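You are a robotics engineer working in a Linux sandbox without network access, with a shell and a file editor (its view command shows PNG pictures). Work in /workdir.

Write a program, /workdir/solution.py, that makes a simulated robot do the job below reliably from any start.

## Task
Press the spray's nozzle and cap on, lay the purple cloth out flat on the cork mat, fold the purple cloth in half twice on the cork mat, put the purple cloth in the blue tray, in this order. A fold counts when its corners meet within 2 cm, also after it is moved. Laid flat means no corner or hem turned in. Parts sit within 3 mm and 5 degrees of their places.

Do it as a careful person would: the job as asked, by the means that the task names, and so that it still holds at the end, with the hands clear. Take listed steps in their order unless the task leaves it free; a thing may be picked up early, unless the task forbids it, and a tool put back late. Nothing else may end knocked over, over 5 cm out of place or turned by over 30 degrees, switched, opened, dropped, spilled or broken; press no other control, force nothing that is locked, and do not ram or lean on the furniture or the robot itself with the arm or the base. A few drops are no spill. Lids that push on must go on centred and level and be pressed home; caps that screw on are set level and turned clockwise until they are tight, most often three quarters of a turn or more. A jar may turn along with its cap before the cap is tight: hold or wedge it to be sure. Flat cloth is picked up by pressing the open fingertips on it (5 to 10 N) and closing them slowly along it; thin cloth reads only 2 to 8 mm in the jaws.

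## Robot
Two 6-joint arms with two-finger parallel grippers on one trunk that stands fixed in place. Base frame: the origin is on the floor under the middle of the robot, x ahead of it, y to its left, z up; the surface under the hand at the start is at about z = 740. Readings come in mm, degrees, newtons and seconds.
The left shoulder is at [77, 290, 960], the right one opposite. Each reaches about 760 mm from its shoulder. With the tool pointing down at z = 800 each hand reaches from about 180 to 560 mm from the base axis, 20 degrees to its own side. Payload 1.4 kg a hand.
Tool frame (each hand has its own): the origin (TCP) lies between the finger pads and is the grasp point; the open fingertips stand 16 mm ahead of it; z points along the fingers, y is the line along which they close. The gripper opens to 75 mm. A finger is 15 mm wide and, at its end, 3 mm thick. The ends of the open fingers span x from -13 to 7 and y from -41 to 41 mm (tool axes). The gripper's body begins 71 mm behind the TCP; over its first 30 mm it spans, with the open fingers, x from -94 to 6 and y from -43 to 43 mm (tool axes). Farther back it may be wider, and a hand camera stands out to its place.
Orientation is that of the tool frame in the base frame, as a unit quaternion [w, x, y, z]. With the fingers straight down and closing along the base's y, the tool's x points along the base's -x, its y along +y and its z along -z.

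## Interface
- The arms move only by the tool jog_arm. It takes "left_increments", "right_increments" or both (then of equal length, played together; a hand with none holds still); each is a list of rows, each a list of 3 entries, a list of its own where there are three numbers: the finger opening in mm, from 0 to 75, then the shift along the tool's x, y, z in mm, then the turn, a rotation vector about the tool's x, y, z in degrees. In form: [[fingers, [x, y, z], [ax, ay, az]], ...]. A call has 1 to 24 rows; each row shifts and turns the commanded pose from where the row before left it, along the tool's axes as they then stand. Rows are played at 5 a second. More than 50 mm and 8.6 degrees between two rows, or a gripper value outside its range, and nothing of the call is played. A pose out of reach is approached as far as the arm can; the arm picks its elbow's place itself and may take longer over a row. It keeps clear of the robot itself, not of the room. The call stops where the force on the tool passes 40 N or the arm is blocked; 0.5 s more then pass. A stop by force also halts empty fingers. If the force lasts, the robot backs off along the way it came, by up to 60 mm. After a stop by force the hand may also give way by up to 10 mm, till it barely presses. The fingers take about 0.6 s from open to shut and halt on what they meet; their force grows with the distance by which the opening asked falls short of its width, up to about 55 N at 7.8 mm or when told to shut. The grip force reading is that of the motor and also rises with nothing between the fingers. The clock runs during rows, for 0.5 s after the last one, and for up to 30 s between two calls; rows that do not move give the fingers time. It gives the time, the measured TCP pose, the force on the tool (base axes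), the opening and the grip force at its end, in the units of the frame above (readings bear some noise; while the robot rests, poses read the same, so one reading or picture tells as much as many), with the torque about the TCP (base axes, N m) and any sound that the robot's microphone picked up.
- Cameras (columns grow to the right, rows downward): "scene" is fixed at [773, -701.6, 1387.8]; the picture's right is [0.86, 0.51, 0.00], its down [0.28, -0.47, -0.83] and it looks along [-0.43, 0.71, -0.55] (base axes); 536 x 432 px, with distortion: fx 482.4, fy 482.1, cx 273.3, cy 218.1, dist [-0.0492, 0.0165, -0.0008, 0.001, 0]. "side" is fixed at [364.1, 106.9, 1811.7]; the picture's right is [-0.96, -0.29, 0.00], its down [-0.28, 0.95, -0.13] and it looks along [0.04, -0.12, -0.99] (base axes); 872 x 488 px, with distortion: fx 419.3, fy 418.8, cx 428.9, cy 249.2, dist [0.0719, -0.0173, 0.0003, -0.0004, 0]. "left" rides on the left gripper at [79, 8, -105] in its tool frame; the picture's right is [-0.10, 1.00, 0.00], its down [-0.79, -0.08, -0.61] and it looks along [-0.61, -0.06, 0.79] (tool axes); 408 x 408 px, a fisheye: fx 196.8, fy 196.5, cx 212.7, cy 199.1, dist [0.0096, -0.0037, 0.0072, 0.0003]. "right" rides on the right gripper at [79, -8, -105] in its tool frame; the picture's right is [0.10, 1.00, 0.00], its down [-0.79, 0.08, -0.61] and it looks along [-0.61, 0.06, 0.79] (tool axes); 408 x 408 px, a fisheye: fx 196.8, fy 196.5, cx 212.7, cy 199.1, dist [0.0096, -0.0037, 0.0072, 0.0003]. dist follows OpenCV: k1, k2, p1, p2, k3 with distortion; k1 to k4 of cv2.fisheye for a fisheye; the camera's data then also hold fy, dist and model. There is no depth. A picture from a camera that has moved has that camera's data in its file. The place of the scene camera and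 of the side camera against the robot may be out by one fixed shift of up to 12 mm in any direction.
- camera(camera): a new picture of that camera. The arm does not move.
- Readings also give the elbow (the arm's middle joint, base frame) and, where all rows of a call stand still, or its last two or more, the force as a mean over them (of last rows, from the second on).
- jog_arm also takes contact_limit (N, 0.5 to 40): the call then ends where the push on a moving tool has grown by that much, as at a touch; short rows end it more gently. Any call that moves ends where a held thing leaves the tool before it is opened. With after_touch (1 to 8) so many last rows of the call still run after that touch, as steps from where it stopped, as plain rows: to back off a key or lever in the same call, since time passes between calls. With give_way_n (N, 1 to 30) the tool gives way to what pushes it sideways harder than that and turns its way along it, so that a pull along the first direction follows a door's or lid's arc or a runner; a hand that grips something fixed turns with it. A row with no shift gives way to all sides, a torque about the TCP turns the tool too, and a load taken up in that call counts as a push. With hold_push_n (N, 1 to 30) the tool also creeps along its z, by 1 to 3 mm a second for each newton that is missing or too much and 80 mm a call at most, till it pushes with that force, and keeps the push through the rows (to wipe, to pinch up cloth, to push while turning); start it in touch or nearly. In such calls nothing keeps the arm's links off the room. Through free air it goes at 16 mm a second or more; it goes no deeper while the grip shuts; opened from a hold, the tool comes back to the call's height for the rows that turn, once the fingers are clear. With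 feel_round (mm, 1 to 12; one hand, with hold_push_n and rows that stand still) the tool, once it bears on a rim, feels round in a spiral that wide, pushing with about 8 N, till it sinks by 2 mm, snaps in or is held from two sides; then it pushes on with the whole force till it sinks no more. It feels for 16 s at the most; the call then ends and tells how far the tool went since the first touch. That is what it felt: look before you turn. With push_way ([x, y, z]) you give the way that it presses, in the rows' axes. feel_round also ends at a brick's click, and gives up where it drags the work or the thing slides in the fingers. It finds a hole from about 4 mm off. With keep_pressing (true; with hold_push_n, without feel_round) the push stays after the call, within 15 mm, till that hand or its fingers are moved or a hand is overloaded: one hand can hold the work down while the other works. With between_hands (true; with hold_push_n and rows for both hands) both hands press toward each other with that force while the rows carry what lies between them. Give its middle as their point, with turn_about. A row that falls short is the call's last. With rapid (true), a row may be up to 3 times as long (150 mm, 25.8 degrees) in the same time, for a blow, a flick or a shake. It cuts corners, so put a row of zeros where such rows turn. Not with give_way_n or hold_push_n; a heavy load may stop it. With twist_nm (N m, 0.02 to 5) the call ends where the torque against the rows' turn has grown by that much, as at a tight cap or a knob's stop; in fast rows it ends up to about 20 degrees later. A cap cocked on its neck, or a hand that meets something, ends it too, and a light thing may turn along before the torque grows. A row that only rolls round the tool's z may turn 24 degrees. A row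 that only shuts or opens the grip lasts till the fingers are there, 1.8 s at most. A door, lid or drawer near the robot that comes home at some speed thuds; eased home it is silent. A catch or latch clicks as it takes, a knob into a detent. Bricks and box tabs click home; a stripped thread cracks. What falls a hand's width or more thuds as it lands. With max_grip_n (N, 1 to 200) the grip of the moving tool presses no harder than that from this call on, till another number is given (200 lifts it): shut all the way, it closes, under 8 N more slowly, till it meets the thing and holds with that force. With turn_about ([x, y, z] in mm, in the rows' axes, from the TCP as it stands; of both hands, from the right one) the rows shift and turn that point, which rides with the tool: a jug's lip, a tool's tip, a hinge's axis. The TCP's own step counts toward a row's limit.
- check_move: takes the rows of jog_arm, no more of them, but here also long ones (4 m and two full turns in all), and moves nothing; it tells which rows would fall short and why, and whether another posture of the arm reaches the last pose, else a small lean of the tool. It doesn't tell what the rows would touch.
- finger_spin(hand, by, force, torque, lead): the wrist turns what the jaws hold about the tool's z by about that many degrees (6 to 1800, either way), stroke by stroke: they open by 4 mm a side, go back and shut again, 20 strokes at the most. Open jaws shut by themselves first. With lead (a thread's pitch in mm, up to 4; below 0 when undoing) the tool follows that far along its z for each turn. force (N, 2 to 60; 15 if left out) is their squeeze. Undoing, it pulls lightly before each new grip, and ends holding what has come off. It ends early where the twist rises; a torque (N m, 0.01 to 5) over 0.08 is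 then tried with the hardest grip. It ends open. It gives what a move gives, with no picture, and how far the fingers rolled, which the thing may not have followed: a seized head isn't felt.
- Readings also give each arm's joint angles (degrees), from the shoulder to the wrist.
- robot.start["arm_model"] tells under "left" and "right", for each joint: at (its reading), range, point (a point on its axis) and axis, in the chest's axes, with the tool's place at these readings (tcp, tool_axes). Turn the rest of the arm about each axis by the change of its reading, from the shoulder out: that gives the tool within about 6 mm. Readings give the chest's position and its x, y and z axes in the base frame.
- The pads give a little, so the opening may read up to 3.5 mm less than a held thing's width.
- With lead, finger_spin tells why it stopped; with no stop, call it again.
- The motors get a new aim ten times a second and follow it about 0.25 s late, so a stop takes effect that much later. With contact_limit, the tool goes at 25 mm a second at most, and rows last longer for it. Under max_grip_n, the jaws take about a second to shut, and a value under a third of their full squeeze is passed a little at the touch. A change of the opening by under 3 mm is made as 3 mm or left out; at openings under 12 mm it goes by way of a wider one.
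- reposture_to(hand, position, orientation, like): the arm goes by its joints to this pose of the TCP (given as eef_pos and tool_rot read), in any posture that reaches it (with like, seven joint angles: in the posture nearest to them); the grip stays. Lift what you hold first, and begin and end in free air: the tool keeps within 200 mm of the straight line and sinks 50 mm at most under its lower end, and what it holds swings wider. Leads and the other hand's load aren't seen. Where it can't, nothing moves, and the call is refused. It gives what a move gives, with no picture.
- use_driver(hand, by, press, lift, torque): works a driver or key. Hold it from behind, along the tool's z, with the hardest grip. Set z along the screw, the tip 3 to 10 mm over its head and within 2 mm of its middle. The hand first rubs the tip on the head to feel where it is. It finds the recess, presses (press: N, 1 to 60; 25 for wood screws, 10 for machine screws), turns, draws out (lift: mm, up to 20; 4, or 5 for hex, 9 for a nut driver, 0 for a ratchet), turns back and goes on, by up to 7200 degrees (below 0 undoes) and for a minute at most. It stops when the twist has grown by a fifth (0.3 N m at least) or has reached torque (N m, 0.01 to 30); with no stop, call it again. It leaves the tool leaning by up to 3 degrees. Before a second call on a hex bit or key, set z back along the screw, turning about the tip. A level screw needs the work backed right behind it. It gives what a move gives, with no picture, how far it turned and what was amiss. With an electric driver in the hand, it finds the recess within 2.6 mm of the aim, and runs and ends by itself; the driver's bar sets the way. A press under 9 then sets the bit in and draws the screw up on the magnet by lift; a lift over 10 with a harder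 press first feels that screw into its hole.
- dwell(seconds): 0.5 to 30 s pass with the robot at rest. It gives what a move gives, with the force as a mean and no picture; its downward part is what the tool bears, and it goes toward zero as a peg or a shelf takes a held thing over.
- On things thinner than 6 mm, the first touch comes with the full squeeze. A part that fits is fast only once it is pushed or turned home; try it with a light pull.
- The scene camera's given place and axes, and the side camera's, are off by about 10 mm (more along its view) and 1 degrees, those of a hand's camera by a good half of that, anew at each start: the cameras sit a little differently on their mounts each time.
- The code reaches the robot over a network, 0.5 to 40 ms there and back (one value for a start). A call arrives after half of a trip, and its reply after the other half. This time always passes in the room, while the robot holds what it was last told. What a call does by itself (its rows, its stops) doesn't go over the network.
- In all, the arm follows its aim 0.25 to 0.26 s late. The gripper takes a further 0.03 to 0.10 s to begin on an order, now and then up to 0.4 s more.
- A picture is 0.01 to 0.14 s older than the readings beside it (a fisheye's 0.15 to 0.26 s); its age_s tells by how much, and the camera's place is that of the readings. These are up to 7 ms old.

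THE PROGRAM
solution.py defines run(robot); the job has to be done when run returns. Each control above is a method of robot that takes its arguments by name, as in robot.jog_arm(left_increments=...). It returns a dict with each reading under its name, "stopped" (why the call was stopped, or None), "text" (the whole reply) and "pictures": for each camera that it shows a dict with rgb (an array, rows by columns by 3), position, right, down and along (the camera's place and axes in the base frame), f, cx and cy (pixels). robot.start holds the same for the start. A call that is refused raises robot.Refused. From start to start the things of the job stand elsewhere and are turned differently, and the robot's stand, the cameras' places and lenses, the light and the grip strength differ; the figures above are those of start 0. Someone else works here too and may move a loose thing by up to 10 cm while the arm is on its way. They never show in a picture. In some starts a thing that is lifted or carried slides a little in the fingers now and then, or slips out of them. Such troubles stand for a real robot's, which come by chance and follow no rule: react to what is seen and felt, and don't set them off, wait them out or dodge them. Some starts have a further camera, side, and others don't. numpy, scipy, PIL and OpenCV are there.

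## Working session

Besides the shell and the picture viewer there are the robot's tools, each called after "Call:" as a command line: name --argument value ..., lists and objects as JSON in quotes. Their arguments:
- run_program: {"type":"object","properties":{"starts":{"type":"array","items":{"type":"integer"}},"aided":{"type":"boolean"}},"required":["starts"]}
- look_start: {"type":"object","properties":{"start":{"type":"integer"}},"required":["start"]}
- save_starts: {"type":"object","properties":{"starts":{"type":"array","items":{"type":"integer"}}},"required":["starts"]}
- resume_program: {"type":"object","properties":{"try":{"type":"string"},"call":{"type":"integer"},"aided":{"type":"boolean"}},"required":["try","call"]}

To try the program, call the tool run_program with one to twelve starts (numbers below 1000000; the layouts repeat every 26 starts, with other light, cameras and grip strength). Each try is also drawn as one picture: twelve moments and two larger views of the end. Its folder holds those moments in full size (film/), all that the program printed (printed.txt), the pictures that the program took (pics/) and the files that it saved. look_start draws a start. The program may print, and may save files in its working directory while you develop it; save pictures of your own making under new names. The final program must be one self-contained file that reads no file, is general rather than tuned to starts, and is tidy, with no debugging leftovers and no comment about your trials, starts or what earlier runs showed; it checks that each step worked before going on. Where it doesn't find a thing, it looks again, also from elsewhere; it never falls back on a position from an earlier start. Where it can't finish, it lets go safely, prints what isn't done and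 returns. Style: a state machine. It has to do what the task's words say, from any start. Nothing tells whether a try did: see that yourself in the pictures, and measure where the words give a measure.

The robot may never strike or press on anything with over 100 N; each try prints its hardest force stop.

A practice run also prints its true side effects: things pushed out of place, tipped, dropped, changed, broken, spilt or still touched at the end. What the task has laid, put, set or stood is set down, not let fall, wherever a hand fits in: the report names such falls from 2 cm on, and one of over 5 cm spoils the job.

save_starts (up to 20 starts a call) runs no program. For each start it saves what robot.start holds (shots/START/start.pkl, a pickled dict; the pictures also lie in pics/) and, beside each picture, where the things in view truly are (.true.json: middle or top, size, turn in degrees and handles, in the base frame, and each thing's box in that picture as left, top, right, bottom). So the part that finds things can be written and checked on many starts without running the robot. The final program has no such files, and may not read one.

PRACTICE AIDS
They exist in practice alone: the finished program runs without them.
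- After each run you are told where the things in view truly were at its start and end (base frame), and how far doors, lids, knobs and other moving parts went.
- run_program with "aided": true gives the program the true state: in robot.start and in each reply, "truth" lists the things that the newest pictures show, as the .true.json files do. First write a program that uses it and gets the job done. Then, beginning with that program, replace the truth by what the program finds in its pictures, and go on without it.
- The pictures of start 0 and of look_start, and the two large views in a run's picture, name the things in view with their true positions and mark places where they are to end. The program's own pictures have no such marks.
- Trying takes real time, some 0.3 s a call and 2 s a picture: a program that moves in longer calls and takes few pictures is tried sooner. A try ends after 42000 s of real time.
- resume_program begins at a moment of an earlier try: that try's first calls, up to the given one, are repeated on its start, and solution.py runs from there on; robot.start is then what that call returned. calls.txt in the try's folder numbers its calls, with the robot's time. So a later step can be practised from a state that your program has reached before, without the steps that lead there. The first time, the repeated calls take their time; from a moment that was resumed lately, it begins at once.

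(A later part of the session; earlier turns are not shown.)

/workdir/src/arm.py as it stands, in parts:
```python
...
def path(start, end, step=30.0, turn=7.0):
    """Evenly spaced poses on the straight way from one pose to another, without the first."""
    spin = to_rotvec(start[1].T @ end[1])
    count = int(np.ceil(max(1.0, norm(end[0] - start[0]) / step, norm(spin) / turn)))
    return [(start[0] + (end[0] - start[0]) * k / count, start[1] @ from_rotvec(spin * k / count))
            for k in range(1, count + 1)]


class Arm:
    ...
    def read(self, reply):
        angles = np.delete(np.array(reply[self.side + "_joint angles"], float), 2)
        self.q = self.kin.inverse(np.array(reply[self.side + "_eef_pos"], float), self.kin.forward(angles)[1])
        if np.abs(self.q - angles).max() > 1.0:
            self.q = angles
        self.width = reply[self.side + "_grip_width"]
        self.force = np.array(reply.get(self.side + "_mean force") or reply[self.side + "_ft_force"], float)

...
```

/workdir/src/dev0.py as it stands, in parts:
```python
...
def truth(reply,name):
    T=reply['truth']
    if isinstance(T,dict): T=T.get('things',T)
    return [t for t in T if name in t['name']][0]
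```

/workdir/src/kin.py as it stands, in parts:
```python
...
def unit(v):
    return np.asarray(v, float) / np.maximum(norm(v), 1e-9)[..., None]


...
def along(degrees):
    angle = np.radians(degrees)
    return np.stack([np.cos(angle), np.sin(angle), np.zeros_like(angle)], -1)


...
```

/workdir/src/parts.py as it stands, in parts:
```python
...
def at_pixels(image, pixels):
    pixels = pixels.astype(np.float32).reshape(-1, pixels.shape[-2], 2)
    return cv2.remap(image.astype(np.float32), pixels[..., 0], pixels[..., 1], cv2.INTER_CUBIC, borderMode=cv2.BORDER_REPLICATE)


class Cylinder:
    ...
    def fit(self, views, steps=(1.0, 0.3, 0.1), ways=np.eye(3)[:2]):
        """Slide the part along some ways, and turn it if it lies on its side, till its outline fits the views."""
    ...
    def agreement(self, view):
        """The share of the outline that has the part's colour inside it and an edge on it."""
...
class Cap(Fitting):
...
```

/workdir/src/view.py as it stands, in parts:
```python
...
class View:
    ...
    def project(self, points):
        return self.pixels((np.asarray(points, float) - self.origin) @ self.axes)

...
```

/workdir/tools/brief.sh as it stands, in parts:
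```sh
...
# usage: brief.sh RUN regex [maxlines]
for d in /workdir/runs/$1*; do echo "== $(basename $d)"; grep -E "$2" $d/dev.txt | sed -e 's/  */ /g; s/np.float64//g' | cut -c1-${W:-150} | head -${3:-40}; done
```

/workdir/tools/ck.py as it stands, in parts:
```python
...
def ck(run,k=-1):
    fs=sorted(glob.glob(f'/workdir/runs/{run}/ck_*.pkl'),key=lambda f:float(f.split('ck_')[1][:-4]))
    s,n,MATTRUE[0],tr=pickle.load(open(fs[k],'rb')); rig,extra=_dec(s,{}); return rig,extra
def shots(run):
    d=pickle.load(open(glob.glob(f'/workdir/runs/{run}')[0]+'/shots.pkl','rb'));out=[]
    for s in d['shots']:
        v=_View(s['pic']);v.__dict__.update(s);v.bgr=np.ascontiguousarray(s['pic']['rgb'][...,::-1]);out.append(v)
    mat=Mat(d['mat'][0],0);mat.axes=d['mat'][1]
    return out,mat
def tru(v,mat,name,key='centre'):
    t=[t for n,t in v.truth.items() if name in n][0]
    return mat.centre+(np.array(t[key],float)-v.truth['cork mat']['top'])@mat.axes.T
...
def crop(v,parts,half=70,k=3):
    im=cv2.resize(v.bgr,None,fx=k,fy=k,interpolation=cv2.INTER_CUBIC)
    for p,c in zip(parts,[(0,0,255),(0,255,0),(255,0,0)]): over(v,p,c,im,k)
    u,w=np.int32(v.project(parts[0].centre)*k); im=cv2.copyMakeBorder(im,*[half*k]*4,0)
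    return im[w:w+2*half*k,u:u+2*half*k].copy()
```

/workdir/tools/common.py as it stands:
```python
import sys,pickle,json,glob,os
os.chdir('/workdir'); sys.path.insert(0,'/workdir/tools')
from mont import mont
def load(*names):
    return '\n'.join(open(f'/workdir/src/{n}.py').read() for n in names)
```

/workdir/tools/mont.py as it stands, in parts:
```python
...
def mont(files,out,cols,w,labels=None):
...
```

```bash
cd /workdir && cat src/exp_base.py; cat tools/mont.py tools/tops.py tools/last.py; cat shots/0/*/000_scene.true.json 2>/dev/null | head -5; ls shots/0 shots/0/*
```

```text
def calibrate(w):
    rig=w.rig=Rig(w)
    rig.mat=Mat.find([View(w.start['pictures'][n]) for n in rig.fixed])
    c=rig.mat.centre
    glide(rig,{a:home(a) for a in rig.arms})
    table=[(250,-80,250,-20,0,0),(150,-20,200,-60,15,0),(130,40,150,20,25,10),(110,-60,130,-90,-15,10),(120,-60,230,40,-10,-15),(200,60,220,-30,35,0),(170,-110,160,-30,10,-20)]
    for arm in rig.arms:
        s=arm.kin.sign
        for y,x,z,yaw,tilt,lean in table:
            p=vec(np.clip(c[0],420,470)+x,c[1]+s*y,c[2]+(max(z,185) if s<0 and y>125 else z));R=tool_axes(s*yaw,tilt,s*lean)
            m=arm.margin(p,R)
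            if m<2: log('skip',arm.side,p,m); continue
            glide(rig,{arm:(p,R)}); v=arm.look(True)
        log(arm.side,len(arm.model.poses),len(arm.model.tips))
        glide(rig,{arm:home(arm)})
    for n in rig.fixed: rig.look(n)
    return rig
def tc(): return np.array([world(c) for c in T('cloth')['own_corners']])
def cl():
    t=T('cloth'); log('   cloth',t['lies_open'],'top',t['top_z'],tc().round().astype(int).tolist())
def snap(rig,*cams):
    for c in cams: rig.look(c) if c in rig.fixed else getattr(rig,c).look()
    cl()
def draw(view,plan,o=None,marks=(),tag=''):
    im=np.clip(plan.of(view,view.image,745)[::-1,::-1,::-1]*190,0,255).astype(np.uint8).copy()
    px=lambda p: tuple(np.int32(np.array(im.shape[:2])-1-(np.asarray(p)[:2]-plan.low))[::-1].tolist())
    if o is not None:
        for p in o.points[::3]: cv2.circle(im,px(p),0,(0,255,255),-1)
        for k in o.corners: cv2.putText(im,str(int(k.angle)),px(k.point-k.inward*14),0,.4,(255,255,255),1)
    for i,p in enumerate(tc()):
        cv2.circle(im,px(p),3,(0,0,255),-1);cv2.putText(im,f'{i}:{int(p[2]-743)}',px(p+[-14,0,0]),0,.45,(0,0,255),1)
    for p in marks: cv2.circle(im,px(p),6,(0,255,0),1)
    cv2.putText(im,f"{tag} open {T('cloth')['lies_open']} area {o.area/88200 if o else 0:.2f}",(5,im.shape[0]-8),0,.55,(0,255,255),2)
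    cv2.imwrite(f'top_{NCALL[0]:04d}.png',im)
def survey(rig,wide=False):
    c=rig.mat.centre
    goals={a:(vec(min(c[0]-90,410),c[1]+a.kin.sign*150+(150 if wide else 0),1010),tool_axes(-a.kin.sign*25+(25 if wide else 0),22)) for a in rig.arms}
    glide(rig,goals,grips={a:[75] for a in rig.arms})
    views=[a.look() for a in rig.arms]
    plan=TopMap(c-[230,250,0],c+[230,520 if wide else 250,0])
    m=blobs(cv2.morphologyEx(cloth_map(views,plan).astype(np.uint8),cv2.MORPH_CLOSE,cv2.getStructuringElement(2,(13,13))),500)[0]
    o=Outline(m,plan); cl()
    return o,plan,views

def jaw_cost(jaw,weight):
    return np.abs(wrap(2*(YAWS+90-heading(jaw))))/2*weight
def plan_pinch(spots,weight=0.3):
    costs={a:rated(a,p,jaw_cost(jaw,weight)+np.abs(TILTS-10)*0.9+0.15*np.abs(wrap(YAWS-heading(p-a.kin.base))),(0,70)) for a,(p,jaw) in spots.items()}
    return best_postures({a:s[0] for a,s in spots.items()},costs)
def yt(A): return int(heading(-A[:,0])),int(round(np.degrees(np.arcsin(-A[2,0]))))
def pinch(arm,tip,axes,opening=30,push=6,rows=6):
    aim=tip-at_height(axes[:,2],0)*7
    arm.move(*tip_pose(aim+UP*12,axes),step=15,grip=opening)
    arm.settle(*tip_pose(aim+UP*12,axes),within=1.5,tries=1)
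    arm.shift(vec(0,0,-24),step=3,contact_limit=4)
    t0=tip_of(arm.pose)
    arm.play([None]*(rows+3),[opening]*3+list(np.linspace(opening,0,rows+1)[1:]),hold_push_n=push,push_way=(arm.axes.T@-UP).tolist())
    log('pinch',arm.side,yt(axes),'off',t0-tip,tip_of(arm.pose)-tip,'w',arm.width)
def hover(rig,tips,postures,up=70):
    glide(rig,{a:tip_pose(tips[a]+UP*(up+40),postures[a]) for a in tips})
    rig.play({a:path(a.aimed,tip_pose(tips[a]+UP*up,postures[a])) for a in tips})
def release(rig,arms,opening=30,up=60,touch=True):
    for a in arms:
        if touch: a.shift(vec(0,0,-(tip_of(a.aimed)[2]-MAT_Z)-6),step=3,contact_limit=3)
    rig.play({a:[None]*4 for a in arms},{a:np.linspace(0,opening,5)[1:] for a in arms})
    rig.play({a:path(a.aimed,(a.aimed[0]+vec(0,0,up),a.aimed[1]),12) for a in arms})
def line(points,step=60):
    out=[]
        n=int(np.ceil(norm(b-a).max()/step)); out+=[a+(b-a)*k/n for k in range(1,n+1)]
    return out
def place(rig):
    c=rig.mat.centre
    return vec(np.clip(450,c[0]-22,c[0]+22),np.clip(0,c[1]-25,c[1]+25),MAT_Z)
def both(rig,stages,step=22):
    """stages: (middle, turn from the y axis, span)"""
    L,R=rig.arms
    pl,pr=tip_of(L.aimed),tip_of(R.aimed); a0=wrap(heading(pl-pr)-90)
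    way=line([np.r_[p,a*2,s] for p,a,s in [((pl+pr)/2,a0,norm((pl-pr)[:2]))]+stages])
    ways={a:[w[:3]+a.kin.sign*w[4]/2*along(90+w[3]/2) for w in way] for a in rig.arms}
    wishes={a:[rot(2,w[3]/2-a.turn0)@a.axes0 for w in way] for a in rig.arms}
    carry(rig,ways,wishes,step)
def held(rig):
    L,R=rig.arms
    pl,pr=tip_of(L.pose),tip_of(R.pose); a0=wrap(heading(pl-pr)-90)
    for a in rig.arms: a.turn0,a.axes0=a0,a.axes
    return (pl+pr)/2,a0,norm((pl-pr)[:2])
def spread(rig,body,span=None,hang=285):
    L,R=rig.arms; mid,a0,d=held(rig); span=span or d
    s=-np.sign((body-mid)@along(a0)); c=place(rig)
    xe=c[0]+s*130; xs=np.clip(xe-s*390,235,720); D=abs(xe-xs)-305
    P=lambda x,z: vec(x,c[1],MAT_Z+z)
    both(rig,[(at_height(mid,MAT_Z+110),a0,d),(P(np.clip(mid[0],350,550),hang+20),0,span),(P(xs,hang+25),0,span)],30)
    rig.play({L:[None]*5}); log('hang'); cl()
    both(rig,[(P(xs+s*70,hang-45),0,span),(P(xs+s*(70+max(D,0)),hang-45),0,span),(P(xe-s*25,25),0,span),(P(xe,12),0,span)])
    log('spread',d,span,a0,s,'w',L.width,R.width)
def first(rig):
    L,R=rig.arms; c=rig.mat.centre
    o,plan,views=survey(rig,True)
    k=min(o.corners,key=lambda k:k.point[1])
    tip=k.point+unit(o.centre-k.point)*22
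    glide(rig,{R:home(R)})
    P,cost=plan_pinch({L:(tip,np.cross(UP,k.inward))}); hover(rig,{L:tip},P,90)
    pinch(L,tip,P[L],50)
    x=min(c[0],450)
    way=line([tip,tip+UP*120,vec(x,c[1]+290,MAT_Z+330),vec(x,c[1]-50,MAT_Z+40),vec(x,c[1]-130,MAT_Z+16)])
    carry(rig,{L:way},{L:[tool_axes(-45,15)]*len(way)})
    log('first w',L.width)
    release(rig,[L])
def take(rig,pair,opening=34,weight=0.3,push=6):
    L,R=rig.arms; best=None
    for a,b in (pair,pair[::-1]):
        spots={L:a,R:b}
        P,cost=plan_pinch(spots,weight); cost+=0.5*abs(wrap(heading(a[0]-b[0])-90))
        if best is None or cost<best[0]: best=cost,P,{arm:s[0] for arm,s in spots.items()}
    cost,P,tips=best; log('take cost',cost)
    hover(rig,tips,P)
    for a in rig.arms: a.look()
    for a in rig.arms: pinch(a,tips[a],P[a],opening,push)
    return min(L.width,R.width)>0.5
def rect(o):
    (cx,cy),(w,h),ang=cv2.minAreaRect(o.points[:,:2].astype(np.float32))
    if abs(wrap(2*ang))>90: ang,w,h=ang-90,h,w
    return vec(cx,cy,MAT_Z),wrap(2*ang)/2,w,h
def fold1(rig,o):
    L,R=rig.arms; c,ang,w,h=rect(o); log('rect',c,ang,w,h)
    take(rig,[(c+s*along(ang+90)*(h/2-16),along(ang)) for s in (1,-1)],50,3.0)
    mid,a0,d=held(rig); c=place(rig); P=lambda x,z: vec(x,c[1],MAT_Z+z); xe=c[0]-90
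    both(rig,[(mid+UP*140,a0,d),(P(xe+210,150),0,d)],15); rig.play({L:[None]*5}); log('hang');cl()
    both(rig,[(P(xe+160,105),0,d),(P(xe+110,100),0,d),(P(xe+20,20),0,d),(P(xe,10),0,d)],15)
    release(rig,[L,R],24)
def fold2(rig,o):
    L,R=rig.arms; c,ang,w,h=rect(o); log('rect',c,ang,w,h)
    glide(rig,{R:home(R)})
    P,cost=plan_pinch({L:(c,along(ang+90))},3.0); hover(rig,{L:c},P); L.look(); pinch(L,c,P[L],66,9,10)
    A=L.axes; go=lambda *w: carry(rig,{L:line([tip_of(L.aimed),*w])},{L:[A]*20},15)
    u=along(ang+90)
    go(c+UP*140,c+UP*150-u*110); L.play([None]*5); log('hang');cl(); rig.look('scene')
    go(c+UP*105-u*60,c+UP*100-u*10,c+UP*22+u*80,c+UP*12+u*100)
    release(rig,[L],24)
def shot(arm,tag=''):
    v=View(arm.rig.picture(arm.side)); v.origin,v.axes=arm.model.camera(arm.q); v.tag=tag; return v
def square(o):
    """corners: near left, near right, far left, far right"""
    return [min(o.corners,key=lambda k:-(k.point@vec(sx,sy,0))).point for sx,sy in ((-1,1),(-1,-1),(1,1),(1,-1))]
def pairs():
    C=tc(); log('   dist',[int(norm(C[i]-C[j])) for i,j in ((0,1),(1,2),(2,3),(3,0),(0,2),(1,3))])
def foldc(rig,o,a=20,b=22,opening=44,h=25,tilt=55):
    L,R=rig.arms; nl,nr,fl,fr=square(o); u=unit(fl+fr-nl-nr); v=np.cross(UP,u)
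    take(rig,[(fl-u*a-v*b,v),(fr-u*a+v*b,v)],opening,3.0)
    ways={};wishes={}
    for arm,n in ((L,nl-v*b),(R,nr+v*b)):
        p=tip_of(arm.aimed); e=n+u*a+UP*h
        ways[arm]=line([p,p+(e-p)*.08+UP*30,p+(e-p)*.3+UP*80,p+(e-p)*.7+UP*70,e],40)
        y,t=yt(arm.axes); wishes[arm]=[tool_axes(y,x) for x in np.linspace(t,tilt,len(ways[arm]))]
    carry(rig,ways,wishes,15); log([yt(x.axes) for x in rig.arms]); cl()
    for x in rig.arms: shot(x,'placed')
    rig.look('scene')
    rig.play({x:[None]*4 for x in rig.arms},{x:np.linspace(0,40,5)[1:] for x in rig.arms}); cl()
    for x in rig.arms: shot(x,'open')
    rig.play({x:path(x.aimed,(x.aimed[0]+vec(-25,0,40),x.aimed[1]),12) for x in rig.arms}); cl()
    for x in rig.arms: shot(x,'away')
import sys,cv2,numpy as np
def mont(files,out,cols,w,labels=None):
    ims=[]
    for i,f in enumerate(files):
        im=cv2.imread(f) if isinstance(f,str) else f
        if im is None: im=np.zeros((10,10,3),np.uint8)
        h=int(round(im.shape[0]*w/im.shape[1]))
        im=cv2.resize(im,(w,h),interpolation=cv2.INTER_AREA if w<im.shape[1] else cv2.INTER_CUBIC)
        lab=labels[i] if labels else (f.split('/')[-1] if isinstance(f,str) else str(i))
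        cv2.putText(im,str(lab),(3,14),0,0.5,(0,255,255),1)
        ims.append(im)
    H=max(i.shape[0] for i in ims)
    ims=[np.pad(i,((0,H-i.shape[0]),(0,0),(0,0))) for i in ims]
    while len(ims)%cols: ims.append(np.zeros_like(ims[0]))
    cv2.imwrite(out,np.vstack([np.hstack(ims[i:i+cols]) for i in range(0,len(ims),cols)]))
if __name__=='__main__':
    mont(sys.argv[4:],sys.argv[1],int(sys.argv[2]),int(sys.argv[3]))
# usage: tops.py RUN cols width [glob] : one row of top views for each start of the run
from common import *
import numpy as np
cols=int(sys.argv[2]); fs=[];lab=[]
for run in sorted(glob.glob('runs/'+sys.argv[1]+'*'),key=lambda r:int(r.split('start')[1])):
    f=sorted(glob.glob(run+'/'+(sys.argv[4] if len(sys.argv)>4 else 'top_*.png')))
    if os.environ.get('SEL'): f=eval('f'+os.environ['SEL'])
    l=[run.split('start')[1]+' '+x[-8:-4] for x in f]
    while len(f)%cols and not os.environ.get('PACK'): f.append(np.zeros((10,10,3),np.uint8));l.append('')
    fs+=f;lab+=l
mont(fs,'view/t.png',cols,int(sys.argv[3]),lab)
# usage: last.py run cols width [sel]  : prints dev.txt and makes a montage of the pictures
from common import *
import numpy as np
run=sorted(glob.glob('runs/'+sys.argv[1]+'*'))[-1]
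t=open(run+'/dev.txt').read()
for a,b in (("; the commanded pose now lies on the row's line, as far along as the tool got",''),("the force on the tool changed by as much as was asked","touch"),("jog_arm stopped in ","")): t=t.replace(a,b)
if not os.environ.get('Q'): print(t)
if len(sys.argv)>2:
    S=pickle.load(open(run+'/shots.pkl','rb'))['shots']
    if len(sys.argv)>4: S=eval(sys.argv[4])
    mont([np.ascontiguousarray(s['pic']['rgb'][...,::-1]) for s in S],'view/a.png',int(sys.argv[2]),int(sys.argv[3]),[f"{s['n']} {s['tag']}" for s in S])
{"time_s": 0.0, "things": [{"name": "screen spray bottle", "centre": [486.0, -245.0, 797.0], "size": [42.0, 42.0, 113.0], "yaw": -74.0, "tilt": 0, "foot_top_z": [740.0, 853.0], "box": [258, 314, 285, 373]}, {"name": "black spray nozzle", "centre": [389.0, -268.0, 748.0], "size": [14.0, 14.0, 16.0], "yaw": 77.0, "tilt": 0, "foot_top_z": [740.0, 756.0], "box": [212, 340, 221, 352]}, {"name": "teal spray cap", "centre": [341.0, -250.0, 753.0], "size": [26.0, 26.0, 36.0], "yaw": 71.0, "tilt": 90, "foot_top_z": [740.0, 766.0], "box": [188, 315, 213, 338]}, {"name": "purple cloth", "centre": [371.0, 322.0, 759.0], "corners": [[265.0, 312.0, 750.0], [336.0, 253.0, 767.0], [451.0, 321.0, 743.0], [381.0, 419.0, 741.0]], "top_z": 801.0, "own_corners": [[451.0, 321.0, 743.0], [423.0, 248.0, 741.0], [302.0, 335.0, 741.0], [381.0, 419.0, 741.0]], "lies_open": 0.24, "box": [310, 170, 378, 213]}, {"name": "cork mat", "top": [438.0, -20.0, 743.0], "size": [370.0, 350.0], "yaw": -90.0}, {"name": "blue tray", "top": [633.0, 310.0, 744.0], "size": [212.0, 212.0], "yaw": -90.0}, {"name": "new display", "centre": [391.0, -406.0, 755.0], "size": [40.0, 33.0, 4.0], "yaw": -90.0, "tilt": 0, "foot_top_z": [753.0, 757.0], "box": [145, 389, 179, 420]}, {"name":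 "cracked display", "centre": [458.0, -557.0, 775.0], "size": [40.0, 33.0, 4.0], "yaw": -90.0, "tilt": 0, "foot_top_z": [773.0, 777.0]}, {"name": "blue keypad cover", "centre": [458.0, -583.0, 777.0], "size": [112.0, 47.0, 7.0], "yaw": -90.0, "tilt": 0, "foot_top_z": [773.0, 780.0]}, {"name": "small parts board", "centre": [463.0, -406.0, 746.0], "size": [116.0, 220.0, 13.0], "yaw": -90.0, "tilt": 0, "foot_top_z": [740.0, 753.0], "box": [118, 372, 285, 444]}, {"name": "red scrap tray", "centre": [463.0, -751.0, 752.0], "size": [95.0, 120.0, 24.0], "yaw": -90.0, "tilt": 0, "foot_top_z": [740.0, 764.0]}]}shots/0/start.pkl

shots/0:
pics
start.pkl

shots/0/pics:
000_left.json
000_left.png
000_left.true.json
000_right.json
000_right.png
000_right.true.json
000_scene.json
000_scene.png
000_scene.true.json
000_side.json
000_side.png
000_side.true.json
```

```bash
cd /workdir && grep -vE "sink|TEXT|slid|close " runs/024_start2/dev.txt | sed -e 's/  */ /g; s/np.float64//g' | cut -c1-170 | sed -n '20,130p'
```

```text
[111] pushed 0.0 13.59 -4.03 0.7 True
[111] pushed [('nozzle', [305.4, -270.5, 855.0], 76.0, 1), ('bottle', [305.4, -270.5, 797.0], -51.0, 0)]
[113] STATE check_part
[119] RESULT nozzle [ 0. 0. -0.2] [0.84, 0.85, 1.0, 0.52]
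[119] end [('nozzle', [305.4, -270.5, 855.0], 76.0, 1), ('bottle', [305.4, -270.5, 797.0], -51.0, 0)]
[119] STATE find_parts
[129] find Bottle [([305.0, -271.6, 783.5], 0.63), ([620.2, -214.8, 783.5], 0.33), ([304.9, -271.4, 783.5], 0.64), ([620.0, -214.6, 783.5], 0.34)]
[129] find Cap [([614.8, -214.9, 753.0], 0.98)]
[129] found [('bottle', [305.4, -270.5, 797.0], -51.0, 0), ('nozzle', [305.4, -270.5, 855.0], 76.0, 1), ('cap', [614.9, -213.9, 753.0], -101.0, 90)]
[129] STATE inspect_part
[135] inspect [ 615.8 -215.1 753. ] [0.2 1. 0. ] [0.99, 1.0]
[135] seen [('cap', [614.9, -213.9, 753.0], -101.0, 90)]
[135] end -0.6 0.9 0.3
[135] STATE turn_part
[135] turn cap (-105, -5) (19, -5) 414.73 14.58 [0.9 0.4 0. ]
[157] grasp [ 622.2 -216.2 753.1] 1.0 [ 1.3 -0.7 -2. ]
[160] closed 24.9 0.94 [ 2.2 -0. 8.4]
[177] STATE inspect_part
[183] inspect [ 395.2 -159.7 756. ] [0.9 0.3 0. ] [1.0, 1.0]
[183] seen [('cap', [394.4, -159.7, 756.0], 109.0, 90)]
[183] end -0.6 0.89 0.75
[183] end -0.45 0.89 0.81
[183] STATE turn_part
[183] turn cap (20, 45) (29, -45) 4.1 0.4 [ 0. -0. -1.]
[203] grasp [ 396.3 -159.2 755.8] 0.8 [-0.8 0.7 -0.5]
[206] closed 24.9 0.83 [0.5 0. 7.9]
[208] STOP jog_arm stopped in row 13 (right hand): the held thing left the tool; the commanded pose is now the measured one
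[210] FAILED the cap slipped out of the fingers
[210] STATE recover
[212] STATE find_parts
[222] find Bottle [([281.5, -118.3, 786.5], 0.32), ([305.0, -271.6, 783.5], 0.61), ([305.3, -271.4, 783.5], 0.61)]
[222] find Cap [([284.4, -121.5, 756.0], 0.94)]
[222] found [('bottle', [305.4, -270.5, 797.0], -51.0, 0), ('nozzle', [305.4, -270.5, 855.0], 76.0, 1), ('cap', [285.1, -121.7, 756.0], 120.0, 90)]
[222] STATE inspect_part
[228] inspect [ 285.2 -121.5 756. ] [0.9 0.5 0. ] [0.85, 0.73]
[228] seen [('cap', [285.1, -121.7, 756.0], 120.0, 90)]
[228] end -0.38 0.89 0.44
[228] end -0.51 0.88 0.46
[231] inspect [ 285.4 -121.2 756. ] [0.9 0.5 0. ] [0.88, 0.73, 0.98]
[231] seen [('cap', [285.1, -121.7, 756.0], 120.0, 90)]
[231] end -0.38 0.89 0.45
[231] end -0.52 0.88 0.47
[231] end -0.51 0.9 0.46
[231] STATE turn_part
[231] turn cap (29, -40) (-65, 50) 48.47 31.6 [-0. -0. -1.]
[253] grasp [ 284.6 -121.1 756. ] 0.98 [ 0.1 -0.4 -0.7]
[256] closed 25.2 0.99 [ 0.8 -0. 11.5]
[272] STATE inspect_part
[278] inspect [ 416.5 -159.7 761. ] [ 0. 0. -1.] [0.83, 0.95]
[278] seen [('cap', [416.4, -159.6, 761.0], 10.0, 180)]
[278] end -0.68 0.9 0.39
[278] end -0.8 0.91 0.3
[278] STATE turn_part
[278] turn cap (75, 40) (80, -48) 544.44 0.0 [0.2 1. 0. ]
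[300] grasp [ 416.7 -157.2 761.2] 1.0 [-1.4 -0.4 -0.1]
[303] closed 25.2 1.0 [ 5.5 0. 13.4]
[316] STATE inspect_part
[322] inspect [ 296.4 -127.4 756. ] [0.2 1. 0. ] [0.99, 1.0]
[322] seen [('cap', [296.2, -127.6, 756.0], -9.0, 90)]
[322] end -0.71 0.87 0.44
[325] inspect [ 296.2 -127.2 756. ] [0.2 1. 0. ] [0.99, 1.0, 1.0]
[325] seen [('cap', [296.2, -127.6, 756.0], -9.0, 90)]
[325] end -0.71 0.87 0.44
[325] end -0.73 0.87 0.38
[325] STATE turn_part
[325] turn cap (80, -42) (-65, 48) 56.5 41.5 [-0. -0. -1.]
[347] grasp [ 295.4 -127.3 756. ] 0.95 [-0.1 -0.8 1.4]
[350] closed 25.2 0.94 [-3.4 0. 13.9]
[365] STATE inspect_part
[371] inspect [ 436.9 -158.5 761. ] [ 0. 0. -1.] [0.95, 1.0]
[371] seen [('cap', [435.4, -158.4, 761.0], -126.0, 180)]
[371] end -0.67 0.9 0.3
[371] end -0.75 0.9 0.44
[371] STATE turn_part
[371] turn cap (-65, 42) (85, -48) 464.37 0.0 [ 0.1 1. -0. ]
[393] grasp [ 436.2 -159.8 761.9] 0.77 [0.1 0.3 0.1]
[396] closed 24.9 0.67 [ 5.8 0. 13.5]
[398] STOP jog_arm stopped in row 9 (right hand): the held thing left the tool; the commanded pose is now the measured one
[400] FAILED the cap slipped out of the fingers
[400] STATE recover
[402] STATE find_parts
[412] find Bottle [([373.1, -162.7, 786.5], 0.21), ([305.1, -271.7, 783.5], 0.62), ([305.3, -271.7, 783.5], 0.62)]
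[412] find Cap [([365.1, -164.2, 761.0], 0.92)]
[412] found [('bottle', [305.4, -270.5, 797.0], -51.0, 0), ('nozzle', [305.4, -270.5, 855.0], 76.0, 1), ('cap', [439.4, -157.4, 816.0], -126.0, 180)]
[412] STATE inspect_part
[418] inspect [ 365.8 -164.4 761. ] [ 0. 0. -1.] [0.86, 0.87]
[418] seen [('cap', [439.4, -157.4, 816.0], -126.0, 180)]
[418] end -0.69 0.9 0.44
[418] end -0.81 0.9 0.3
[418] STATE turn_part
[418] turn cap (-65, 42) (100, -48) 496.35 0.0 [-0.2 1. -0. ]
[440] grasp [ 365.5 -167.1 761.3] 0.72 [ 0.1 -0.4 -0.5]
[443] closed 24.9 0.73 [ 6. -0. 12.4]
[459] STATE inspect_part
[465] inspect [ 495.9 -152.5 756. ] [ 0.2 -1. 0. ] [0.95, 1.0]
[465] seen [('cap', [495.4, -152.9, 756.0], 9.0, 90)]
[465] end 0.51 0.87 0.46
[468] inspect [ 495.5 -152.2 756. ] [ 0.2 -1. 0. ] [0.92, 1.0, 1.0]
[468] seen [('cap', [495.4, -152.9, 756.0], 9.0, 90)]
[468] end 0.51 0.87 0.46
[468] end 0.73 0.86 0.41
[468] STATE turn_part
[468] turn cap (100, -42) (-54, 48) 56.5 41.5 [ 0. 0. -1.]
[491] grasp [ 495.5 -152.1 756. ] 0.96 [-0.7 -0.9 1.4]
[494] closed 24.9 0.98 [-3.6 -0. 13.3]
[507] STATE inspect_part
[513] inspect [ 359. -136.4 761. ] [ 0. 0. -1.] [0.61, 0.95]
[513] seen [('cap', [358.2, -137.1, 761.0], -90.0, 180)]
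[513] end -0.68 0.91 0.3
[513] STATE turn_part
[513] Traceback (most recent call last):
```

```bash
cd /workdir && cat > /tmp/a.py <<'E'
import sys; sys.path.insert(0,'/workdir/tools')
exec(open('/workdir/tools/ck.py').read())
V,mat=shots('024_start2')
ims=[];lab=[]
for v in V:
    if v.n in (132,135,180,183,225,228,231,275,278,319,322,325,368,371,462,465,468):
        t=[t for n,t in v.truth.items() if 'cap' in n][0]
        c=Cap(tru(v,mat,'cap'))
        im=crop(v,[c],35,4) if False else None
        k=4;half=32
        im=cv2.resize(v.bgr,None,fx=k,fy=k,interpolation=cv2.INTER_CUBIC)
        u,w=np.int32(v.project(c.centre)*k); im=cv2.copyMakeBorder(im,*[half*k]*4,0)
        ims.append(np.clip(im[w:w+2*half*k,u:u+2*half*k]*1.3,0,255).astype(np.uint8)); lab.append(f"{v.n} y{t['yaw']} t{t['tilt']}")
mont(ims,'/workdir/view/a.png',6,220,lab)
E
cd tools && python3 /tmp/a.py
```

```text
(no output)
```

View /workdir/view/a.png

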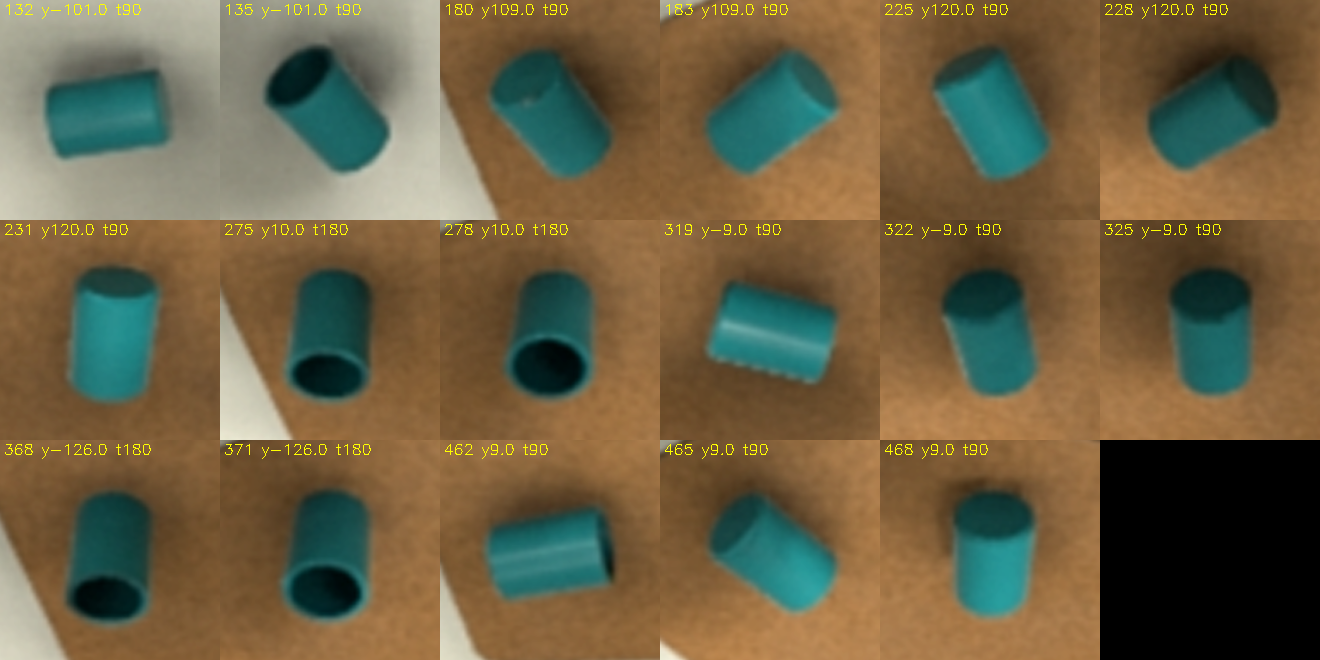

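```bash
cd /workdir && cat > /tmp/a.py <<'E'
import sys; sys.path.insert(0,'/workdir/tools')
exec(open('/workdir/tools/ck.py').read())
import re
rows=[]
for run in sorted(glob.glob('/workdir/runs/02[2-4]*')):
    run=run.split('/')[-1]
    V,mat=shots(run); txt=open(f'/workdir/runs/{run}/dev.txt').read()
    for m in re.finditer(r"\[(\d+)\]\s+inspect \[([^\]]*)\] \[([^\]]*)\].*\n.*seen \[\('cap'",txt):
        n=int(m[1]); c=np.array(m[2].split(),float); a=unit(np.array(m[3].split(),float))
        for v in V:
            if v.n in (n,n-3) and v.fisheye and not any(r[0]==run and r[1]==v.n for r in rows):
                p=Cap(c,a).fit([v],(0.5,0.2))
                eye=unit(v.origin-p.centre); f=eye@p.axis; near=unit(eye-f*p.axis)
                if abs(f)<0.3 or p.agreement(v)<0.7: continue
                face=p.centre+np.sign(f)*p.axis*18
                ring=along(np.arange(0,360,15.))[:,:2]@[near,np.cross(p.axis,near)]
                px=lambda P: at_pixels(v.image,v.project(P))[0]
                inner=np.vstack([px(face+r*ring) for r in (2,5,7.5)])
                rim=px(face+11.6*ring)
                side=px(p.centre+near*12+np.linspace(-12,12,12)[:,None]*p.axis)
                k=4;half=30
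                im=cv2.resize(v.bgr,None,fx=k,fy=k,interpolation=cv2.INTER_CUBIC)
                u,w=np.int32(v.project(p.centre)*k); im=cv2.copyMakeBorder(im,*[half*k]*4,0)
                g=inner[:,1]
                rows.append((run,v.n,abs(f),np.percentile(g,15),np.median(g),np.percentile(g,85),np.median(inner[:,0]),np.median(rim[:,1]),np.median(side[:,1]),np.clip(im[w:w+2*half*k,u:u+2*half*k]*1.3,0,255).astype(np.uint8)))
rows.sort(key=lambda r:r[3])
for i,r in enumerate(rows): print(i,r[0][2:],r[1],'f%.2f p15 %.3f med %.3f p85 %.3f red %.3f rim %.3f side %.3f'%r[2:9])
mont([r[-1] for r in rows],'/workdir/view/a.png',11,120)
E
cd tools && python3 /tmp/a.py
```

```text
0 4_start2 513 f0.68 p15 0.052 med 0.066 p85 0.076 red 0.000 rim 0.455 side 0.216
1 4_start2 278 f0.80 p15 0.061 med 0.109 p85 0.149 red 0.003 rim 0.415 side 0.369
2 4_start2 368 f0.67 p15 0.064 med 0.102 p85 0.146 red 0.005 rim 0.366 side 0.348
3 4_start2 418 f0.81 p15 0.064 med 0.092 p85 0.135 red 0.002 rim 0.450 side 0.321
4 3_start23 143 f0.40 p15 0.073 med 0.121 p85 0.195 red 0.017 rim 0.344 side 0.445
5 4_start2 510 f0.66 p15 0.080 med 0.087 p85 0.104 red 0.004 rim 0.424 side 0.215
6 4_start2 371 f0.75 p15 0.080 med 0.161 p85 0.196 red 0.006 rim 0.497 side 0.368
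7 3_start17 132 f0.90 p15 0.081 med 0.120 p85 0.170 red 0.006 rim 0.383 side 0.763
8 4_start17 173 f0.53 p15 0.084 med 0.090 p85 0.112 red 0.002 rim 0.273 side 0.504
9 3_start17 258 f0.91 p15 0.084 med 0.132 p85 0.168 red 0.005 rim 0.381 side 0.786
10 3_start17 186 f0.91 p15 0.086 med 0.116 p85 0.163 red 0.004 rim 0.386 side 0.774
11 3_start17 150 f0.90 p15 0.087 med 0.125 p85 0.181 red 0.005 rim 0.385 side 0.783
12 4_start2 415 f0.69 p15 0.088 med 0.110 p85 0.124 red 0.006 rim 0.400 side 0.254
13 4_start23 254 f0.40 p15 0.088 med 0.119 p85 0.195 red 0.015 rim 0.357 side 0.438
14 3_start17 204 f0.90 p15 0.089 med 0.112 p85 0.173 red 0.001 rim 0.409 side 0.772
15 3_start17 168 f0.91 p15 0.095 med 0.120 p85 0.170 red 0.005 rim 0.369 side 0.785
16 3_start17 276 f0.90 p15 0.097 med 0.123 p85 0.171 red 0.004 rim 0.380 side 0.772
17 3_start17 222 f0.91 p15 0.097 med 0.130 p85 0.180 red 0.006 rim 0.381 side 0.778
18 4_start17 129 f0.90 p15 0.099 med 0.134 p85 0.176 red 0.004 rim 0.397 side 0.782
19 4_start2 275 f0.67 p15 0.100 med 0.136 p85 0.167 red 0.004 rim 0.407 side 0.334
20 3_start12 271 f0.69 p15 0.104 med 0.135 p85 0.158 red 0.007 rim 0.246 side 0.535
21 2_start19 129 f0.36 p15 0.105 med 0.144 p85 0.212 red 0.028 rim 0.392 side 0.489
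22 3_start17 240 f0.90 p15 0.108 med 0.129 p85 0.193 red 0.005 rim 0.409 side 0.775
23 3_start17 171 f0.43 p15 0.111 med 0.228 p85 0.377 red 0.055 rim 0.640 side 0.608
24 3_start17 279 f0.38 p15 0.120 med 0.203 p85 0.336 red 0.029 rim 0.600 side 0.582
25 3_start6 138 f0.57 p15 0.121 med 0.134 p85 0.159 red 0.009 rim 0.307 side 0.584
26 3_start17 207 f0.46 p15 0.125 med 0.218 p85 0.378 red 0.030 rim 0.605 side 0.611
27 3_start17 261 f0.44 p15 0.127 med 0.241 p85 0.367 red 0.052 rim 0.626 side 0.609
28 3_start17 153 f0.46 p15 0.129 med 0.197 p85 0.335 red 0.023 rim 0.615 side 0.615
29 3_start17 225 f0.44 p15 0.131 med 0.234 p85 0.371 red 0.053 rim 0.673 side 0.611
30 4_start17 132 f0.51 p15 0.132 med 0.225 p85 0.344 red 0.031 rim 0.586 side 0.618
31 3_start17 189 f0.41 p15 0.133 med 0.245 p85 0.356 red 0.051 rim 0.632 side 0.597
32 3_start17 135 f0.45 p15 0.133 med 0.220 p85 0.349 red 0.037 rim 0.622 side 0.620
33 3_start17 243 f0.48 p15 0.138 med 0.227 p85 0.359 red 0.035 rim 0.610 side 0.608
34 4_start2 135 f0.60 p15 0.147 med 0.172 p85 0.186 red 0.013 rim 0.339 side 0.577
35 3_start2 138 f0.60 p15 0.164 med 0.186 p85 0.200 red 0.014 rim 0.371 side 0.570
36 4_start23 257 f0.71 p15 0.174 med 0.189 p85 0.202 red 0.012 rim 0.372 side 0.607
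37 2_start19 132 f0.72 p15 0.177 med 0.192 p85 0.201 red 0.013 rim 0.362 side 0.660
38 3_start23 146 f0.71 p15 0.182 med 0.192 p85 0.200 red 0.014 rim 0.396 side 0.624
39 4_start2 228 f0.52 p15 0.186 med 0.213 p85 0.232 red 0.113 rim 0.267 side 0.460
40 4_start2 325 f0.73 p15 0.206 med 0.223 p85 0.242 red 0.047 rim 0.233 side 0.559
41 4_start2 322 f0.71 p15 0.217 med 0.242 p85 0.261 red 0.050 rim 0.256 side 0.533
42 3_start12 320 f0.63 p15 0.262 med 0.288 p85 0.307 red 0.075 rim 0.318 side 0.562
43 3_start2 470 f0.72 p15 0.289 med 0.322 p85 0.335 red 0.085 rim 0.326 side 0.529
44 4_start2 465 f0.51 p15 0.296 med 0.324 p85 0.339 red 0.107 rim 0.365 side 0.696
45 3_start2 230 f0.72 p15 0.296 med 0.326 p85 0.339 red 0.088 rim 0.335 side 0.539
46 4_start17 176 f0.34 p15 0.297 med 0.316 p85 0.326 red 0.183 rim 0.341 side 0.549
47 3_start2 422 f0.66 p15 0.298 med 0.327 p85 0.341 red 0.085 rim 0.317 side 0.544
48 3_start2 380 f0.66 p15 0.299 med 0.328 p85 0.337 red 0.090 rim 0.316 side 0.542
49 4_start2 225 f0.38 p15 0.299 med 0.313 p85 0.335 red 0.199 rim 0.366 side 0.706
50 3_start2 224 f0.65 p15 0.303 med 0.333 p85 0.348 red 0.088 rim 0.344 side 0.537
51 3_start2 428 f0.72 p15 0.305 med 0.333 p85 0.347 red 0.087 rim 0.325 side 0.528
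52 4_start2 468 f0.73 p15 0.305 med 0.336 p85 0.348 red 0.087 rim 0.350 side 0.805
53 3_start2 343 f0.65 p15 0.307 med 0.336 p85 0.352 red 0.093 rim 0.348 side 0.525
54 3_start2 303 f0.66 p15 0.308 med 0.337 p85 0.354 red 0.096 rim 0.344 side 0.543
55 2_start0 140 f0.72 p15 0.309 med 0.336 p85 0.353 red 0.109 rim 0.392 side 0.571
56 3_start2 265 f0.65 p15 0.310 med 0.337 p85 0.351 red 0.094 rim 0.345 side 0.526
57 3_start2 188 f0.71 p15 0.310 med 0.325 p85 0.340 red 0.085 rim 0.346 side 0.532
58 3_start2 182 f0.64 p15 0.311 med 0.335 p85 0.350 red 0.095 rim 0.367 side 0.539
59 3_start2 464 f0.65 p15 0.311 med 0.328 p85 0.345 red 0.092 rim 0.347 side 0.535
60 3_start2 386 f0.71 p15 0.312 med 0.332 p85 0.346 red 0.094 rim 0.339 side 0.525
61 4_start2 231 f0.51 p15 0.318 med 0.330 p85 0.352 red 0.157 rim 0.384 side 0.712
62 4_start2 180 f0.60 p15 0.325 med 0.357 p85 0.368 red 0.104 rim 0.358 side 0.476
63 3_start2 309 f0.72 p15 0.333 med 0.346 p85 0.368 red 0.091 rim 0.339 side 0.536
64 2_start0 137 f0.65 p15 0.340 med 0.360 p85 0.371 red 0.131 rim 0.425 side 0.601
65 4_start11 155 f0.60 p15 0.353 med 0.370 p85 0.386 red 0.111 rim 0.425 side 0.554
66 3_start12 323 f0.50 p15 0.392 med 0.427 p85 0.446 red 0.205 rim 0.470 side 0.642
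67 4_start2 183 f0.44 p15 0.405 med 0.422 p85 0.445 red 0.201 rim 0.458 side 0.531
68 4_start17 216 f0.69 p15 0.442 med 0.447 p85 0.452 red 0.159 rim 0.446 side 0.234
69 3_start23 237 f0.63 p15 0.454 med 0.473 p85 0.484 red 0.134 rim 0.475 side 0.459
70 4_start17 271 f0.69 p15 0.465 med 0.472 p85 0.478 red 0.165 rim 0.449 side 0.258
71 3_start6 182 f0.67 p15 0.469 med 0.475 p85 0.480 red 0.185 rim 0.448 side 0.270
72 3_start6 185 f0.68 p15 0.488 med 0.494 p85 0.504 red 0.163 rim 0.524 side 0.290
73 3_start23 288 f0.69 p15 0.489 med 0.499 p85 0.505 red 0.154 rim 0.532 side 0.310
74 4_start17 219 f0.75 p15 0.489 med 0.496 p85 0.508 red 0.142 rim 0.513 side 0.294
75 4_start11 196 f0.68 p15 0.494 med 0.508 p85 0.516 red 0.177 rim 0.477 side 0.290
76 2_start0 181 f0.69 p15 0.497 med 0.507 p85 0.515 red 0.191 rim 0.482 side 0.270
77 4_start11 199 f0.68 p15 0.507 med 0.517 p85 0.530 red 0.160 rim 0.502 side 0.303
78 2_start0 184 f0.69 p15 0.517 med 0.525 p85 0.536 red 0.162 rim 0.554 side 0.278
79 4_start23 299 f0.68 p15 0.529 med 0.536 p85 0.541 red 0.190 rim 0.522 side 0.284
80 4_start23 302 f0.68 p15 0.537 med 0.545 p85 0.550 red 0.169 rim 0.566 side 0.308
81 3_start23 285 f0.69 p15 0.538 med 0.543 p85 0.548 red 0.186 rim 0.523 side 0.295
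82 3_start23 188 f0.67 p15 0.539 med 0.548 p85 0.554 red 0.194 rim 0.509 side 0.283
83 3_start23 191 f0.68 p15 0.546 med 0.554 p85 0.568 red 0.167 rim 0.577 side 0.295
84 4_start17 274 f0.76 p15 0.560 med 0.566 p85 0.572 red 0.148 rim 0.532 side 0.303
85 2_start19 184 f0.69 p15 0.565 med 0.569 p85 0.574 red 0.163 rim 0.606 side 0.318
86 3_start12 368 f0.68 p15 0.567 med 0.574 p85 0.576 red 0.195 rim 0.544 side 0.294
87 3_start12 371 f0.81 p15 0.611 med 0.630 p85 0.675 red 0.168 rim 0.622 side 0.340
88 2_start19 181 f0.67 p15 0.618 med 0.622 p85 0.626 red 0.201 rim 0.591 side 0.290
```

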